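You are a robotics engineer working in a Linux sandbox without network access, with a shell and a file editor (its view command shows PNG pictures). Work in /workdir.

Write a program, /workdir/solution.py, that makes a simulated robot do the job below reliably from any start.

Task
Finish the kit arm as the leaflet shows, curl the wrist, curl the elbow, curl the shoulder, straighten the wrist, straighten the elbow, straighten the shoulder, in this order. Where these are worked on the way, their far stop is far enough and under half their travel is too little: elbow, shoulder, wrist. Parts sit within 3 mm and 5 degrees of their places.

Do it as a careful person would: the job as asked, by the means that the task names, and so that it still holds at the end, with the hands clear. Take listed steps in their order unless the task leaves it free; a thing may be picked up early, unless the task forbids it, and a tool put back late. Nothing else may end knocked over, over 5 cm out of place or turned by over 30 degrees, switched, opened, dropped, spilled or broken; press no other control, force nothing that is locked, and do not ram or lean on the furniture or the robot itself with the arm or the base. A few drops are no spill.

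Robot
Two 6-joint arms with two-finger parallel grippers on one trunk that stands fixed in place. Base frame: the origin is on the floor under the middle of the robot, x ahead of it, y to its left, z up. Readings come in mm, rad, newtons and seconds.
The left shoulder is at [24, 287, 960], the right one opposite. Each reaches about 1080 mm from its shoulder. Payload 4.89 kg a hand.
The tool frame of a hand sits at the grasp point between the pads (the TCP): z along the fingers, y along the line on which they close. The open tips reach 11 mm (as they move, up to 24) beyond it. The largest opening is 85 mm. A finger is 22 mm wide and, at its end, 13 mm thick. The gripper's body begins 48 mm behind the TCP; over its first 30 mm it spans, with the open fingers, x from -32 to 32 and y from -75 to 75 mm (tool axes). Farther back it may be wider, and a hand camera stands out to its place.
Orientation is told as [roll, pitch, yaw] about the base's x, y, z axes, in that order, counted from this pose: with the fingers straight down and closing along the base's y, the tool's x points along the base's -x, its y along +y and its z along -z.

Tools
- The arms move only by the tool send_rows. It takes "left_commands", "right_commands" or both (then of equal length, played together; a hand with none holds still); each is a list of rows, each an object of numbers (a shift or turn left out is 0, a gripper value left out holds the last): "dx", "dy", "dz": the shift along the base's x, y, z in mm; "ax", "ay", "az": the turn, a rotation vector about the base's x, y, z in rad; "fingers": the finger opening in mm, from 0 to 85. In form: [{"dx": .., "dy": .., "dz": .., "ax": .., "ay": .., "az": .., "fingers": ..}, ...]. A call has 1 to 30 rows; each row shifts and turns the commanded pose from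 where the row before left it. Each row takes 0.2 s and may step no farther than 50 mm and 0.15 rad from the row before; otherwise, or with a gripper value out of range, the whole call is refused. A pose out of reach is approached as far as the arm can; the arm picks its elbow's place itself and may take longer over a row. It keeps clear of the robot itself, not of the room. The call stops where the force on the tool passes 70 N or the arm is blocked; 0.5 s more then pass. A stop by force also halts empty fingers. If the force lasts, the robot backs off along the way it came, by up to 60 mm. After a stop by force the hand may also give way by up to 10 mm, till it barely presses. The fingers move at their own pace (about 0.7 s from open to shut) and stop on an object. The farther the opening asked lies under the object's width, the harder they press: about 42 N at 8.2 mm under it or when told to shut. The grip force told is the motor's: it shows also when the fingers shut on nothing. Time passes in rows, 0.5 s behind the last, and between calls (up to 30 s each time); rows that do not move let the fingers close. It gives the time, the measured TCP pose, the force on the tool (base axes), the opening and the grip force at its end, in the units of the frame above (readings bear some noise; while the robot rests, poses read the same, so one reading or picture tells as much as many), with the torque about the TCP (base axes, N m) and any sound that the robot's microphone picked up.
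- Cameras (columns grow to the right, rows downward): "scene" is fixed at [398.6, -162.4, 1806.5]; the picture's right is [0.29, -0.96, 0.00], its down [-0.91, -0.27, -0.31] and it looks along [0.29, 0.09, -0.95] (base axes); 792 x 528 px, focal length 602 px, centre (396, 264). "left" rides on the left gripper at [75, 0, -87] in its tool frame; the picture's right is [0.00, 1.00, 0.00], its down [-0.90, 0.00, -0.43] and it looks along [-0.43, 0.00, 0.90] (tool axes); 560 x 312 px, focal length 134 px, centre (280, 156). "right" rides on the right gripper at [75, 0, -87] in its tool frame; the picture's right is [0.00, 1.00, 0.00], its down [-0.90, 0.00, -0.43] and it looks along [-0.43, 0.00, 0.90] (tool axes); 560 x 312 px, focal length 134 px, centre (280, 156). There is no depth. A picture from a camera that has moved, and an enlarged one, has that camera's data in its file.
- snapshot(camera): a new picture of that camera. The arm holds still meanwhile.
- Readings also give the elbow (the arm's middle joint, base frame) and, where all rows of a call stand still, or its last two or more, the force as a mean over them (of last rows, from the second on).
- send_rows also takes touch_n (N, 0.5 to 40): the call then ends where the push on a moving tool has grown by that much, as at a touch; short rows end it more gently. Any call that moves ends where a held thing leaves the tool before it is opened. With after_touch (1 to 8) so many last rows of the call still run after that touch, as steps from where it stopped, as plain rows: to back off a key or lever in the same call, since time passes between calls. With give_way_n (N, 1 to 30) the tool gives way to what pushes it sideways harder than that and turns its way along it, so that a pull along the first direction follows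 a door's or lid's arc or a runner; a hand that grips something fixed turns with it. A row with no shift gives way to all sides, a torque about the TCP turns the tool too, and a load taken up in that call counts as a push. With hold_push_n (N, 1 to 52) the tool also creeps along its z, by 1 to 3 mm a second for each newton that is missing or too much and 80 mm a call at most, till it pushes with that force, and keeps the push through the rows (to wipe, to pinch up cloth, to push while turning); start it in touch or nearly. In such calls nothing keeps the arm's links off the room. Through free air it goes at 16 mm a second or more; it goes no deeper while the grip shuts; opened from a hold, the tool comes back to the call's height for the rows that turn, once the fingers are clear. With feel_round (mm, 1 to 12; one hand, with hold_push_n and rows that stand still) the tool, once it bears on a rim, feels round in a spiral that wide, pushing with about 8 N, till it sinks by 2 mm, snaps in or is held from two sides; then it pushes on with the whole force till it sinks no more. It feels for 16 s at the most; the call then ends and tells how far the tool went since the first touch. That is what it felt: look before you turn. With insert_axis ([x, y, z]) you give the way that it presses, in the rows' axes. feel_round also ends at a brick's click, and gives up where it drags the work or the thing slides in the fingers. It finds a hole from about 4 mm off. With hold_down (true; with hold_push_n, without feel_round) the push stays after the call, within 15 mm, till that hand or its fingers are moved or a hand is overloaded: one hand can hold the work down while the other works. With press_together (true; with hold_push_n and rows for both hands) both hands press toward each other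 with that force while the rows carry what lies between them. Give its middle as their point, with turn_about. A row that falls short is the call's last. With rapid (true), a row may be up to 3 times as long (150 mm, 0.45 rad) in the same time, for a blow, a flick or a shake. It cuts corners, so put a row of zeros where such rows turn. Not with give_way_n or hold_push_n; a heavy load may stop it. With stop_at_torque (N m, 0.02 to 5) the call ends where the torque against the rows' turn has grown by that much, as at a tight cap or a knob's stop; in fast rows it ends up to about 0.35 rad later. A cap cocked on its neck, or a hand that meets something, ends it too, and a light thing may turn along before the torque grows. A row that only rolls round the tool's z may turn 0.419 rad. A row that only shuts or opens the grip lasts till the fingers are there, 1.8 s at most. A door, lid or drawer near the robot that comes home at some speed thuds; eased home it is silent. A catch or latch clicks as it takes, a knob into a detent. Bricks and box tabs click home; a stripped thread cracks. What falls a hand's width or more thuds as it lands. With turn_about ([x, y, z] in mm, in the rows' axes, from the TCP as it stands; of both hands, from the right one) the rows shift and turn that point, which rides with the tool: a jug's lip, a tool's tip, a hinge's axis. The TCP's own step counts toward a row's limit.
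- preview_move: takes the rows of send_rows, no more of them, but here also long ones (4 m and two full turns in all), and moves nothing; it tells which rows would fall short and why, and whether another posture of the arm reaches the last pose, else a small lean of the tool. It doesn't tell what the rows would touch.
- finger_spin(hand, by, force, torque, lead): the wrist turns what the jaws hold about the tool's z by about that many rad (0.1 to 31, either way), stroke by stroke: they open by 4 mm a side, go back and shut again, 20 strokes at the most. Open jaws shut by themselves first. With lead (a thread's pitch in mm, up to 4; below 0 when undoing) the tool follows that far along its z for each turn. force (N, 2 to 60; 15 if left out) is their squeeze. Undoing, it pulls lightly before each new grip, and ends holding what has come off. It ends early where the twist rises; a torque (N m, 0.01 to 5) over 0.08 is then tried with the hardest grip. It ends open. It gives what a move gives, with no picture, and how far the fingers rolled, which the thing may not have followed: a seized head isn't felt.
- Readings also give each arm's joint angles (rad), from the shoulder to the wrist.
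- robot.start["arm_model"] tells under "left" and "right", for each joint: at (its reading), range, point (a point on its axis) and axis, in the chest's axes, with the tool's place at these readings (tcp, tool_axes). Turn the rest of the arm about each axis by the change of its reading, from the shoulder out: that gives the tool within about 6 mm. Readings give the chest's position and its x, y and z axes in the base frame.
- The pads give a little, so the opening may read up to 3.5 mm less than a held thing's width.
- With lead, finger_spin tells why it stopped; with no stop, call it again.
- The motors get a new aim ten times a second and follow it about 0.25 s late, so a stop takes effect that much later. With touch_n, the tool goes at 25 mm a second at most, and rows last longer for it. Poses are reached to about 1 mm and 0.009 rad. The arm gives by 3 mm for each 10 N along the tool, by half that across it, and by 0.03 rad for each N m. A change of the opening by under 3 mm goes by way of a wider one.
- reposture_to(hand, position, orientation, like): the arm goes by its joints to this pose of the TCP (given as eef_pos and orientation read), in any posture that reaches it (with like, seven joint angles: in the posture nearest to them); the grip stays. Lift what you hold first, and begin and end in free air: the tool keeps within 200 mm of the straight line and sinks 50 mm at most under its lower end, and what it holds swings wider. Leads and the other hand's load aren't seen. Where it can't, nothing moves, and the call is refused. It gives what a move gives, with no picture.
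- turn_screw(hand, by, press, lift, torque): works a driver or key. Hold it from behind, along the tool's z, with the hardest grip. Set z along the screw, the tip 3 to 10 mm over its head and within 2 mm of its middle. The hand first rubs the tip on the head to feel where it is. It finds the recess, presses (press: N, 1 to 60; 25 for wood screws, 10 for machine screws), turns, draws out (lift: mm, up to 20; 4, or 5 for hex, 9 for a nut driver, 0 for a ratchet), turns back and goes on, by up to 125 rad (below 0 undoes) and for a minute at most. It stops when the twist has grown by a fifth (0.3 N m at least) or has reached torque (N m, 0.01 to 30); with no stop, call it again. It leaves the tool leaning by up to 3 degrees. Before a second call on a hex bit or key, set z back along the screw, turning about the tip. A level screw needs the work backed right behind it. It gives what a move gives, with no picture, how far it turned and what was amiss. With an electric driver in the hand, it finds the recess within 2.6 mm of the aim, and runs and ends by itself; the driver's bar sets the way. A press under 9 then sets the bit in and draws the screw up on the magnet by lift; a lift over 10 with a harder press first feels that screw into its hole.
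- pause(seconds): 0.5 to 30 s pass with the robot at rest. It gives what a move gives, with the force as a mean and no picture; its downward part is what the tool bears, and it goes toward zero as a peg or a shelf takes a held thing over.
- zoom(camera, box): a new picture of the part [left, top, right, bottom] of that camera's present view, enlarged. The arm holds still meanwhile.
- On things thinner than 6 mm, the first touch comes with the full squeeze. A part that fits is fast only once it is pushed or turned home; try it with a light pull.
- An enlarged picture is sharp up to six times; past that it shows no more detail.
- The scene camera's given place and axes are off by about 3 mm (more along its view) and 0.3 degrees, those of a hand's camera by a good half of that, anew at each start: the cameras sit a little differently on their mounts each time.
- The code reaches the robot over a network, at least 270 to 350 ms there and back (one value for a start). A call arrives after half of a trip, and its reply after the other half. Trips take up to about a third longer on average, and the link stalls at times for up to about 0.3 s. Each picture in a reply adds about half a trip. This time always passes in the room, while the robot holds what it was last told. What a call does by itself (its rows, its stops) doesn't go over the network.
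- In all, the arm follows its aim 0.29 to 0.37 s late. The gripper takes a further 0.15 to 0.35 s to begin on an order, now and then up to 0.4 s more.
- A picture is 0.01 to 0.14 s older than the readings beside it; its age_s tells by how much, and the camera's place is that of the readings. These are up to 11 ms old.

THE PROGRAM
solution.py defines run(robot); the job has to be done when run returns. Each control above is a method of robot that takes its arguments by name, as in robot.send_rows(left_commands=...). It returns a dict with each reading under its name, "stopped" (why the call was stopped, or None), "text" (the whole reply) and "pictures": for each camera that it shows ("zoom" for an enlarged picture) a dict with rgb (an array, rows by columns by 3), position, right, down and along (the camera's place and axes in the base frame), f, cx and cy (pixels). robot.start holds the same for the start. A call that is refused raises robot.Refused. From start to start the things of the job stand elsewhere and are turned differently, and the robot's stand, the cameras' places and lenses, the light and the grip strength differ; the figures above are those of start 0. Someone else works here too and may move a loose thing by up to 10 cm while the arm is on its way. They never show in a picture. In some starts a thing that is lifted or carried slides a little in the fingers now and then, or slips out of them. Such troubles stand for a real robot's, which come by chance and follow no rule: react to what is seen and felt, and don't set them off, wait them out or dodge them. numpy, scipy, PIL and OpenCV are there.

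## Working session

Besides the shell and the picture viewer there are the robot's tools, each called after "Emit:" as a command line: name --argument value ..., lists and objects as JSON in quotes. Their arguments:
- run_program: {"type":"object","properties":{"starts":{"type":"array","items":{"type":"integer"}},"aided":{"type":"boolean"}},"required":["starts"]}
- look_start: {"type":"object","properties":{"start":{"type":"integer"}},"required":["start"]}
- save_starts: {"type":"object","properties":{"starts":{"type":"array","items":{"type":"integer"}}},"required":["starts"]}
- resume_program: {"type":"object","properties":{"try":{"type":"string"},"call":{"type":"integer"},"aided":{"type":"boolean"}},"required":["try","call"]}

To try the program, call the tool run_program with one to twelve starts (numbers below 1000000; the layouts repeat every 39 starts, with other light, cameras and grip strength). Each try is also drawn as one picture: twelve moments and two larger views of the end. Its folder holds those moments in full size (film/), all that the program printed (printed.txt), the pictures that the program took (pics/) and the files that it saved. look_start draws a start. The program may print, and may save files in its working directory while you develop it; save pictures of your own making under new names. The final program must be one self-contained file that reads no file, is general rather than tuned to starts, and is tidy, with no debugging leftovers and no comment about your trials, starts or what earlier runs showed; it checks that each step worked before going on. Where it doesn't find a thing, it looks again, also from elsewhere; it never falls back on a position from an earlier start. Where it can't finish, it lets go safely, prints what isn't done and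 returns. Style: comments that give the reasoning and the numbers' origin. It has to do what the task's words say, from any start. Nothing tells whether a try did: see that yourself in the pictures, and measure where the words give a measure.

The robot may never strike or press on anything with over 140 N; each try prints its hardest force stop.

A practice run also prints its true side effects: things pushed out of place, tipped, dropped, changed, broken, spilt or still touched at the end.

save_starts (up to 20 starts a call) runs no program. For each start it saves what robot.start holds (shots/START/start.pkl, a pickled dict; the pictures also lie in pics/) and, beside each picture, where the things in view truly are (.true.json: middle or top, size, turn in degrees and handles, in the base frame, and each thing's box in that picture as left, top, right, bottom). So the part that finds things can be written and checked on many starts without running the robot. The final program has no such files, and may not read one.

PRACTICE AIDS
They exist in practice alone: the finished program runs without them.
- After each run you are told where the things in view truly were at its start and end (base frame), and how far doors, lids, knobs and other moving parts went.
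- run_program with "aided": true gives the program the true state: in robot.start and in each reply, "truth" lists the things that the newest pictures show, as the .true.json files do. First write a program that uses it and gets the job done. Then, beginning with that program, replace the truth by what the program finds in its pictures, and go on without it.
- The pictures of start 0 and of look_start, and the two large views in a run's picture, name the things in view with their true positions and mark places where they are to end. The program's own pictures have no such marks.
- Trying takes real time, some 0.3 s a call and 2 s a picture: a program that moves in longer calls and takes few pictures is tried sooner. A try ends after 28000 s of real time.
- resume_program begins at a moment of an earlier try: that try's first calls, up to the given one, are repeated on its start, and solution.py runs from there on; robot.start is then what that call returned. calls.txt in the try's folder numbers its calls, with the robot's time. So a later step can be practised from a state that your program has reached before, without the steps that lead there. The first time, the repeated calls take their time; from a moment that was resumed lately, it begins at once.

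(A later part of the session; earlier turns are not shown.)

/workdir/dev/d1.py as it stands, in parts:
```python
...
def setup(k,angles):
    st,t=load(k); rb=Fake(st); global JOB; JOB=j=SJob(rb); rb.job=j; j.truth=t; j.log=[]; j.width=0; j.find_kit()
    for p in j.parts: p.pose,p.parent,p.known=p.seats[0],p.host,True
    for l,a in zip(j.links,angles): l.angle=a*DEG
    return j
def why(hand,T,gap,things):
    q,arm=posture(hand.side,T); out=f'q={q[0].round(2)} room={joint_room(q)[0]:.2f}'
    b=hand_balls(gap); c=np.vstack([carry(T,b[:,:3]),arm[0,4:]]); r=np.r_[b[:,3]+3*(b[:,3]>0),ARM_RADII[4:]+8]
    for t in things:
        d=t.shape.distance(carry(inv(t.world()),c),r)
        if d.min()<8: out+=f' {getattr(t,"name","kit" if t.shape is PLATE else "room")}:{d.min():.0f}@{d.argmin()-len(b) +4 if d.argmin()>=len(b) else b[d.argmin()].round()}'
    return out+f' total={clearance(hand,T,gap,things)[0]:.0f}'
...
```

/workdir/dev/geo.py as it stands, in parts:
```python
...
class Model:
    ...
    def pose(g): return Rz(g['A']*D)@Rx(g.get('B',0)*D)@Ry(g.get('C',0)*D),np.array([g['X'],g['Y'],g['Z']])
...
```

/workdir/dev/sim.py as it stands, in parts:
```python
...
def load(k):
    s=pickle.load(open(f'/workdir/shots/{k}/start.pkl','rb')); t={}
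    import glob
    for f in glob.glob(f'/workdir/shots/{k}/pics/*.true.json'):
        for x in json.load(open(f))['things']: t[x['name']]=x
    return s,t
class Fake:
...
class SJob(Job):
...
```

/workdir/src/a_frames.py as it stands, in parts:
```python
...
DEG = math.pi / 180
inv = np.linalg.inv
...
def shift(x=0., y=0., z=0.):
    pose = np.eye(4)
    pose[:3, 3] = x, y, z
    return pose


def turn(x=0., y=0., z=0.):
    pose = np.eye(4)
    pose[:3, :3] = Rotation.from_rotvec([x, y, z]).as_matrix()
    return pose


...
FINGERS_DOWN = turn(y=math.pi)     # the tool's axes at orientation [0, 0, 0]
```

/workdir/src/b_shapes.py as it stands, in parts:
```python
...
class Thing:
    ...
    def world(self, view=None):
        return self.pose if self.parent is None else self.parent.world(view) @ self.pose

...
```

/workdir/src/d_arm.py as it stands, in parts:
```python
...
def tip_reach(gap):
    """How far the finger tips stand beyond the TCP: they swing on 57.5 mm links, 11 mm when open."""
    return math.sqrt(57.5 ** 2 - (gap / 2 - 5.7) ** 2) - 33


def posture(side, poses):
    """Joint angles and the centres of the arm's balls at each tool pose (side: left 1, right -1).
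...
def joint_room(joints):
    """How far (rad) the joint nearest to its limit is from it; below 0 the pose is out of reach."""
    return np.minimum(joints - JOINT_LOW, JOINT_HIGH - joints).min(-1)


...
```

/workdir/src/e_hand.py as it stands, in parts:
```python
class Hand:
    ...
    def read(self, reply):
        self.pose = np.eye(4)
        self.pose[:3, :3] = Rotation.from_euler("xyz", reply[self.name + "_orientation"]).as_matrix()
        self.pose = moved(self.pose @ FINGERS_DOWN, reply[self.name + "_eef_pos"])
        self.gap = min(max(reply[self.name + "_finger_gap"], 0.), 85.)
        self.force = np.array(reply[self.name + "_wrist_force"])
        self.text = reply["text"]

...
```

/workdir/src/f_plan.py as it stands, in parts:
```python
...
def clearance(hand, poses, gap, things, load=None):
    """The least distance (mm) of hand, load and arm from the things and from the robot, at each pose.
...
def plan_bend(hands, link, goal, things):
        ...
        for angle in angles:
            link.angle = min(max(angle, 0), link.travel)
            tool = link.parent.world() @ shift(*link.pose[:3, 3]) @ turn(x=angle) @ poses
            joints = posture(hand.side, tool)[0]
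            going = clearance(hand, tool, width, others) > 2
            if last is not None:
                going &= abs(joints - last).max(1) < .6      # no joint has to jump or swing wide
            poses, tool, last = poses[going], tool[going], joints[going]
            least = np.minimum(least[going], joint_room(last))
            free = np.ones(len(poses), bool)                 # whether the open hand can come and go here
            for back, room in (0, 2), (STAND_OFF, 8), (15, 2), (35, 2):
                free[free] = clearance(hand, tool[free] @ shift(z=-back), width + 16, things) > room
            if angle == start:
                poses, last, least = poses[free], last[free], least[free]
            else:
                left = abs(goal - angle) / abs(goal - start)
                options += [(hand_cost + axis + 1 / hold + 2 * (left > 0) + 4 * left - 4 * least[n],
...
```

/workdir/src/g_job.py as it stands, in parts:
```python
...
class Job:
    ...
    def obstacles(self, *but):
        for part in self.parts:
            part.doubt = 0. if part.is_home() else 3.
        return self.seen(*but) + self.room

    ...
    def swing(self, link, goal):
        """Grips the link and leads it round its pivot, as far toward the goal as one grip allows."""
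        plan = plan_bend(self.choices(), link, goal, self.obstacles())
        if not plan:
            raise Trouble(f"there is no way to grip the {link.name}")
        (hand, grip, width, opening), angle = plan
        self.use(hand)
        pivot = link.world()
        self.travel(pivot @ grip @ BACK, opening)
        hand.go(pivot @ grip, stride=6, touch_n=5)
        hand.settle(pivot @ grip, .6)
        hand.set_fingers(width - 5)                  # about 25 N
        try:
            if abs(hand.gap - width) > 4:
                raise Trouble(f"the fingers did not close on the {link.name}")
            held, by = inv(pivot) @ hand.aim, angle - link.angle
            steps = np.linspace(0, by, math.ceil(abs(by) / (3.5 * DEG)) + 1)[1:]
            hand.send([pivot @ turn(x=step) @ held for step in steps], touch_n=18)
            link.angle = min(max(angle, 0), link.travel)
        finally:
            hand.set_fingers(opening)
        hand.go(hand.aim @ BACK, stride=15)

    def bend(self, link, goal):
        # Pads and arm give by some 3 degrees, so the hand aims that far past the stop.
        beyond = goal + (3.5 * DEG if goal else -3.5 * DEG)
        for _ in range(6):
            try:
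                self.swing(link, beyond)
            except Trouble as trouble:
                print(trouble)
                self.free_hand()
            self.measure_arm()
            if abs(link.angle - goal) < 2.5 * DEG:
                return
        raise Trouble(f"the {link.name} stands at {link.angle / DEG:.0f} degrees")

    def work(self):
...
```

```bash
cd /workdir; cat > dev/d2.py <<'E'
exec(open('/workdir/dev/d1.py').read().split("if __name__=='__main__':\n  for k,angles")[0])
j=setup(7,(0,0,50)); link=j.links[2]
for hand in j.hands:
 for axis in 0,1:
  for tilt in range(-170,181,20):
    w=link.widths[axis]; g=shift(z=link.grip_height) @ turn(z=axis*math.pi/2)@ turn(y=tilt * DEG) @ FINGERS_DOWN @ shift(z=10 - tip_reach(w))
    T=link.world()@turn(x=3.5*DEG)@g
    if joint_room(posture(hand.side,T)[0])[0]>0: print(hand.name,axis,tilt,why(hand,T,w,j.obstacles(link)),'| open',why(hand,T,w+16,j.obstacles()).split('room=')[1])
E
time python dev/d2.py
```

```text
left 0 -110 q=[ 0.2   1.11  1.35  4.34  0.73 -0.73] room=0.26 elbow:3@[  7. -22. -21.   8.] claw servo:1@[-11.  15.  24.   0.] claw:3@[-11.  15.  24.   0.] total=1 | open 0.26 elbow:6@[ 11. -23. -13.   0.] wrist:6@[-11.  23.  11.   0.] claw:7@[-11.  23.  22.   0.] total=6
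left 0 -90 q=[ 0.29  0.92  1.62  4.11  1.08 -0.93] room=0.49 elbow:8@[ 11. -15.  19.   0.] claw servo:2@[-11.  15.  19.   0.] claw:6@[-11.  15.  19.   0.] total=2 | open 0.49 wrist:7@[-6. 23. 22.  0.] total=7
left 0 -70 q=[ 0.42  0.79  1.7   3.85  1.49 -0.98] room=0.75 elbow:6@[ 11. -15.  24.   0.] claw servo:2@[-11.  15.   6.   0.] claw:2@[-11.  15.  -2.   0.] total=2 | open 0.75 wrist:6@[-11.  23.  17.   0.] claw:7@[-11.  23.   4.   0.] total=6
left 0 -50 q=[ 0.54  0.73  1.62  3.51  1.89 -0.92] room=0.91 elbow:5@[ 11. -15.  24.   0.] claw servo:1@[-11.  15.  -2.   0.] claw:-2@[-11.  15.  -2.   0.] total=-2 | open 0.91 wrist:7@[-11.  23.  11.   0.] claw:6@[-11.  23.  -4.   0.] total=6
left 0 -30 q=[ 0.63  0.74  1.45  3.05  2.23 -0.73] room=0.57 elbow:5@[ 11. -15.  24.   0.] claw servo:1@[-11.  15.  -2.   0.] claw:-8@[ -7.  22. -21.   8.] total=-8 | open 0.57 wrist:6@[-11.  23.  11.   0.] claw:-1@[ -7.  30. -22.   8.] total=-1
left 0 -10 q=[ 0.68  0.8   1.17  2.38  2.45 -0.38] room=0.35 elbow:8@[ 11. -15.  24.   0.] claw servo:2@[-11.  15. -11.   0.] claw:-13@[  0. -10. -68.  23.] total=-13 | open 0.35 wrist:7@[-11.  23.  11.   0.] claw:-13@[  0. -10. -68.  23.] total=-13
left 0 10 q=[0.69 1.   0.64 1.48 2.51 0.08] room=0.29 elbow:8@[-11. -15.  24.   0.] claw servo:2@[ 11.  15. -11.   0.] claw:-13@[  0. -10. -68.  23.] total=-13 | open 0.29 wrist:7@[11. 23. 11.  0.] claw:-13@[  0. -10. -68.  23.] total=-13
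left 1 -10 q=[0.72 0.91 0.99 2.03 2.68 1.43] room=0.12 elbow:4@[ 0. 11. 24.  0.] claw servo:3@[  7. -19. -20.   8.] claw:-14@[  0. -10. -68.  23.] total=-14 | open 0.12 wrist:8@[-11.  19.  18.   0.] claw:-14@[  0. -10. -68.  23.] total=-14
left 1 10 q=[0.66 0.85 0.92 1.89 2.32 1.39] room=0.48 elbow:4@[-6. 11. 24.  0.] claw servo:4@[ -7. -19. -20.   8.] claw:-14@[  0.  10. -68.  23.] total=-14 | open 0.48 wrist:8@[11. 19. 18.  0.] claw:-14@[  0.  10. -68.  23.] total=-14
left 1 30 q=[0.57 0.83 0.82 1.74 1.97 1.33] room=0.57 elbow:4@[-11.  11.  24.   0.] claw servo:4@[  7.  19. -20.   8.] claw:-3@[  8. -18. -32.   8.] total=-3 | open 0.57 wrist:8@[-11.  19.  12.   0.] claw:-1@[  0.  10. -68.  23.] total=-1
left 1 50 q=[0.46 0.85 0.7  1.57 1.63 1.25] room=0.45 elbow:4@[-11.  11.  24.   0.] claw servo:4@[  7.  19. -20.   8.] claw:-1@[  7.  19. -20.   8.] total=-1 | open 0.45 wrist:8@[ 6. 19. 23.  0.] claw:6@[  8.  24. -33.   8.] total=6
left 1 70 q=[0.36 0.93 0.54 1.36 1.31 1.13] room=0.29 elbow:4@[-11.  11.  19.   0.] claw servo:5@[ 11. -11.  19.   0.] claw:2@[ 11. -11.  -2.   0.] total=2 | open 0.29 wrist:8@[  0. -19.  23.   0.] total=8
left 1 90 q=[0.28 1.09 0.29 1.03 1.02 0.96] room=0.04 elbow:4@[-11.  11.  13.   0.] claw servo:5@[ 11. -11.  13.   0.] claw:6@[11. 11. -2.  0.] total=4 | open 0.04 wrist:8@[ 0. 19. 23.  0.] total=8
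right 0 -70 q=[0.62 0.9  1.44 3.46 2.65 1.36] room=0.15 elbow:6@[ 11. -15.  24.   0.] claw servo:2@[-11.  15.   6.   0.] claw:2@[-11.  15.  -2.   0.] total=2 | open 0.15 wrist:6@[-11.  23.  17.   0.] claw:7@[-11.  23.   4.   0.] total=6
right 0 -50 q=[0.53 0.7  1.67 3.44 2.22 1.38] room=0.58 elbow:5@[ 11. -15.  24.   0.] claw servo:1@[-11.  15.  -2.   0.] claw:-2@[-11.  15.  -2.   0.] total=-2 | open 0.58 wrist:7@[-11.  23.  11.   0.] claw:6@[-11.  23.  -4.   0.] total=6
right 0 -30 q=[0.39 0.56 1.8  3.39 1.76 1.33] room=0.90 elbow:5@[ 11. -15.  24.   0.] claw servo:1@[-11.  15.  -2.   0.] claw:-8@[ -7.  22. -21.   8.] total=-8 | open 0.90 wrist:6@[-11.  23.  11.   0.] claw:-1@[ -7.  30. -22.   8.] total=-1
right 0 -10 q=[0.23 0.5  1.83 3.25 1.3  1.24] room=0.87 elbow:8@[ 11. -15.  24.   0.] claw servo:2@[-11.  15. -11.   0.] claw:-13@[  0. -10. -68.  23.] total=-13 | open 0.87 wrist:7@[-11.  23.  11.   0.] claw:-13@[  0. -10. -68.  23.] total=-13
right 0 10 q=[0.11 0.51 1.76 2.99 0.89 1.07] room=0.64 elbow:8@[-11. -15.  24.   0.] claw servo:2@[ 11.  15. -11.   0.] claw:-13@[  0. -10. -68.  23.] total=-13 | open 0.64 wrist:7@[11. 23. 11.  0.] claw:-13@[  0. -10. -68.  23.] total=-13
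right 0 30 q=[0.03 0.57 1.61 2.49 0.57 0.72] room=0.32 elbow:5@[-11. -15.  24.   0.] claw servo:1@[11. 15. -2.  0.] claw:-8@[  7.  22. -21.   8.] total=-8 | open 0.32 wrist:6@[11. 23. 11.  0.] claw:-1@[  7.  30. -22.   8.] total=-1
right 0 50 q=[0.   0.7  1.28 1.55 0.43 0.06] room=0.18 elbow:5@[-11. -15.  24.   0.] claw servo:1@[11. 15. -2.  0.] claw:-2@[11. 15. -2.  0.] room:-4@19 total=-4 | open 0.18 wrist:7@[11. 23. 11.  0.] claw:6@[11. 23. -4.  0.] room:-4@19 total=-4
right 0 70 q=[ 0.02  1.06  0.6   0.51  0.52 -0.59] room=0.27 elbow:6@[-11. -15.  24.   0.] claw servo:2@[11. 15.  6.  0.] claw:2@[11. 15. -2.  0.] room:-80@11 total=-80 | open 0.27 wrist:6@[11. 23. 17.  0.] claw:7@[11. 23.  4.  0.] room:-80@11 total=-80
right 1 -50 q=[0.12 1.02 1.62 4.51 0.92 0.18] room=0.09 elbow:4@[11. 11. 24.  0.] claw servo:5@[-11. -11.  19.   0.] claw:2@[-11.  11.  -2.   0.] room:-11@12 total=-11 | open 0.09 wrist:8@[-6. 19. 23.  0.] room:-11@12 total=-11
right 1 -30 q=[ 0.11  0.79  1.82  4.03  0.9  -0.09] room=0.57 elbow:4@[11. 11. 24.  0.] claw servo:3@[ -7. -19. -20.   8.] claw:-3@[ -8. -18. -32.   8.] total=-3 | open 0.57 wrist:8@[-11.  19.  23.   0.] claw:3@[ -8. -24. -33.   8.] total=3
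right 1 -10 q=[ 0.14  0.57  1.86  3.44  1.   -0.33] room=0.75 elbow:4@[ 0. 11. 24.  0.] claw servo:3@[  7. -19. -20.   8.] claw:-14@[  0. -10. -68.  23.] total=-14 | open 0.75 wrist:8@[-11.  19.  18.   0.] claw:-14@[  0. -10. -68.  23.] total=-14
right 1 10 q=[ 0.19  0.46  1.72  2.85  1.18 -0.45] room=0.93 elbow:4@[-6. 11. 24.  0.] claw servo:4@[ -7. -19. -20.   8.] claw:-14@[  0.  10. -68.  23.] total=-14 | open 0.93 wrist:8@[11. 19. 18.  0.] claw:-14@[  0.  10. -68.  23.] total=-14
right 1 30 q=[ 0.26  0.5   1.44  2.3   1.37 -0.49] room=1.12 elbow:4@[-11.  11.  24.   0.] claw servo:4@[  7.  19. -20.   8.] claw:-3@[  8. -18. -32.   8.] total=-3 | open 1.12 wrist:8@[-11.  19.  12.   0.] claw:-1@[  0.  10. -68.  23.] total=-1
right 1 50 q=[ 0.31  0.65  1.06  1.77  1.54 -0.47] room=0.81 elbow:4@[-11.  11.  24.   0.] claw servo:4@[  7.  19. -20.   8.] claw:-1@[  7.  19. -20.   8.] total=-1 | open 0.81 wrist:8@[ 6. 19. 23.  0.] claw:6@[  8.  24. -33.   8.] total=6
right 1 70 q=[ 0.36  0.96  0.46  1.15  1.69 -0.41] room=0.21 elbow:4@[-11.  11.  19.   0.] claw servo:5@[ 11. -11.  19.   0.] claw:2@[ 11. -11.  -2.   0.] total=2 | open 0.21 wrist:8@[  0. -19.  23.   0.] total=8
real	0m2.237s
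user	0m2.328s
sys	0m0.109s
```

```bash
cd /workdir; python - <<'E'
s=open('src/f_plan.py').read()
s=s.replace('''            link.angle = min(max(angle, 0), link.travel)
            tool = link.parent.world() @ shift(*link.pose[:3, 3]) @ turn(x=angle) @ poses
            joints = posture(hand.side, tool)[0]
            going = clearance(hand, tool, width, others) > 2
''','''            link.angle = angle
            tool = link.world() @ poses
            joints, gaps = posture(hand.side, tool)[0], clearance(hand, tool, width, others)
            going = gaps > 1.5
''')
s=s.replace("least = np.minimum(least[going], joint_room(last))","least = np.min([least[going], joint_room(last), gaps[going] / 12], 0)    # 0.3 rad are worth 3.6 mm")
open('src/f_plan.py','w').write(s)
s=open('src/g_job.py').read()
s=s.replace('''            held, by = inv(pivot) @ hand.aim, angle - link.angle
''','''            # Pads and arm give by some 3 degrees, so the hand aims that far past the stop.
            held, by = inv(pivot) @ hand.aim, angle - link.angle
            by += math.copysign(4 * DEG, by) * (angle == goal)
''')
s=s.replace("            link.angle = min(max(angle, 0), link.travel)\n","            link.angle = angle\n")
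s=s.replace('''        # Pads and arm give by some 3 degrees, so the hand aims that far past the stop.
        beyond = goal + (3.5 * DEG if goal else -3.5 * DEG)
''','').replace("self.swing(link, beyond)","self.swing(link, goal)")
open('src/g_job.py','w').write(s)
E
cat > dev/d2.py <<'E'
exec(open('/workdir/dev/d1.py').read().split("if __name__=='__main__':\n  for k,angles")[0])
_r=route
def route(hand,a,b,gaps,things,load=None):
    r=_r(hand,a,b,gaps,things,load)
    if not r:
        for T in a,b:
            for g in gaps: print(T[:3,3].round(),T[:3,2].round(2),T[:3,0].round(2),g,why(hand,T,g,things))
        import traceback; print([f.name for f in traceback.extract_stack()][-5:])
    return r
st,t=load(7); rb=Fake(st); JOB=j=SJob(rb); rb.job=j; j.truth=t; j.log=[]; j.width=0; j.to_do=j.to_do[:5]; j.work(); print(j.log)
E
time python dev/d2.py
```

```text
[495. -38. 801.] [ 0.  0. -1.] [-0.37 -0.93 -0.  ] 12.25 q=[0.6  0.58 1.75 2.33 1.57 1.78] room=0.95 total=34
[ 748.  -41. 1060.] [-0. -0. -1.] [ 0.71  0.71 -0.  ] 12.25 q=[ 0.43  0.9   0.47  1.37  1.57 -1.93] room=0.22 total=27
['fetch', 'plan', 'plan', 'plan_transfer', 'route']
[798.  49. 849.] [-0.12  0.12 -0.98] [-0.7   0.7   0.17] 48.0 q=[ 0.33  1.06  0.68  1.58  1.65 -0.45] room=0.43 shoulder:7@[ -6. -68. -41.   9.] total=7
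[798.  49. 849.] [-0.12  0.12 -0.98] [-0.7   0.7   0.17] 24.25 q=[ 0.33  1.06  0.68  1.58  1.65 -0.45] room=0.43 shoulder:7@[ -6. -68. -41.   9.] total=7
[495. -38. 831.] [ 0.  0. -1.] [0.37 0.93 0.  ] 48.0 q=[ 0.6   0.54  1.73  2.27  1.57 -1.36] room=0.97 total=33
[495. -38. 831.] [ 0.  0. -1.] [0.37 0.93 0.  ] 24.25 q=[ 0.6   0.54  1.73  2.27  1.57 -1.36] room=0.97 total=32
['work', 'mount', 'fetch', 'travel', 'route']
[798.  49. 849.] [-0.12  0.12 -0.98] [-0.7   0.7   0.17] 48.0 q=[ 0.33  1.06  0.68  1.58  1.65 -0.45] room=0.43 shoulder:7@[ -6. -68. -41.   9.] total=7
[798.  49. 849.] [-0.12  0.12 -0.98] [-0.7   0.7   0.17] 24.25 q=[ 0.33  1.06  0.68  1.58  1.65 -0.45] room=0.43 shoulder:7@[ -6. -68. -41.   9.] total=7
[ 300.  410. 1200.] [ 0.  0. -1.] [-1.  0. -0.] 48.0 q=[-0.55 -0.67  1.85  1.18  1.57 -0.55] room=0.83 total=74
[ 300.  410. 1200.] [ 0.  0. -1.] [-1.  0. -0.] 24.25 q=[-0.55 -0.67  1.85  1.18  1.57 -0.55] room=0.83 total=74
['work', 'mount', 'fetch', 'travel', 'route']
there is no clear way for the left hand
[495. -38. 801.] [ 0.  0. -1.] [-0.37 -0.93 -0.  ] 12.25 q=[0.6  0.58 1.75 2.33 1.57 1.78] room=0.95 total=34
[ 748.  -41. 1060.] [-0. -0. -1.] [ 0.71  0.71 -0.  ] 12.25 q=[ 0.43  0.9   0.47  1.37  1.57 -1.93] room=0.22 total=27
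['fetch', 'plan', 'plan', 'plan_transfer', 'route']
[805.  42. 904.] [-0.12  0.12 -0.98] [-0.7   0.7   0.17] 48.0 q=[ 0.33  1.08  0.5   1.42  1.65 -0.45] room=0.25 total=9
[805.  42. 904.] [-0.12  0.12 -0.98] [-0.7   0.7   0.17] 24.25 q=[ 0.33  1.08  0.5   1.42  1.65 -0.45] room=0.25 total=9
[495. -38. 831.] [ 0.  0. -1.] [0.37 0.93 0.  ] 48.0 q=[ 0.6   0.54  1.73  2.27  1.57 -1.36] room=0.97 total=33
[495. -38. 831.] [ 0.  0. -1.] [0.37 0.93 0.  ] 24.25 q=[ 0.6   0.54  1.73  2.27  1.57 -1.36] room=0.97 total=32
['work', 'mount', 'fetch', 'travel', 'route']
[805.  42. 904.] [-0.12  0.12 -0.98] [-0.7   0.7   0.17] 48.0 q=[ 0.33  1.08  0.5   1.42  1.65 -0.45] room=0.25 total=9
[805.  42. 904.] [-0.12  0.12 -0.98] [-0.7   0.7   0.17] 24.25 q=[ 0.33  1.08  0.5   1.42  1.65 -0.45] room=0.25 total=9
[ 300.  410. 1200.] [ 0.  0. -1.] [-1.  0. -0.] 48.0 q=[-0.55 -0.67  1.85  1.18  1.57 -0.55] room=0.83 total=74
[ 300.  410. 1200.] [ 0.  0. -1.] [-1.  0. -0.] 24.25 q=[-0.55 -0.67  1.85  1.18  1.57 -0.55] room=0.83 total=74
['work', 'mount', 'fetch', 'travel', 'route']
there is no clear way for the left hand
  !! joint limit -0.1179276875036622 [ 0.34  1.19  0.13  1.17  1.65 -0.44]
[495. -38. 801.] [ 0.  0. -1.] [-0.37 -0.93 -0.  ] 12.25 q=[0.6  0.58 1.75 2.33 1.57 1.78] room=0.95 total=34
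[ 748.  -41. 1060.] [-0. -0. -1.] [ 0.71  0.71 -0.  ] 12.25 q=[ 0.43  0.9   0.47  1.37  1.57 -1.93] room=0.22 total=27
['fetch', 'plan', 'plan', 'plan_transfer', 'route']
[495. -38. 801.] [ 0.  0. -1.] [-0.37 -0.93 -0.  ] 12.25 q=[0.6  0.58 1.75 2.33 1.57 1.78] room=0.95 total=34
[ 748.  -41. 1060.] [-0. -0. -1.] [ 0.71  0.71 -0.  ] 12.25 q=[ 0.43  0.9   0.47  1.37  1.57 -1.93] room=0.22 total=27
['fetch', 'plan', 'plan', 'plan_transfer', 'route']
['battery:l w68 t[10, 10] h7/0', 'servo board:l w60 t[0, 0] h5/0', 'receiver:l w36 t[10, 10] h5/-6', 'claw servo:l w12 t[0, 0] h9/0', 'claw:l w19 t[10, 10] h12/-0']
real	0m54.115s
user	0m54.424s
sys	0m0.200s
```

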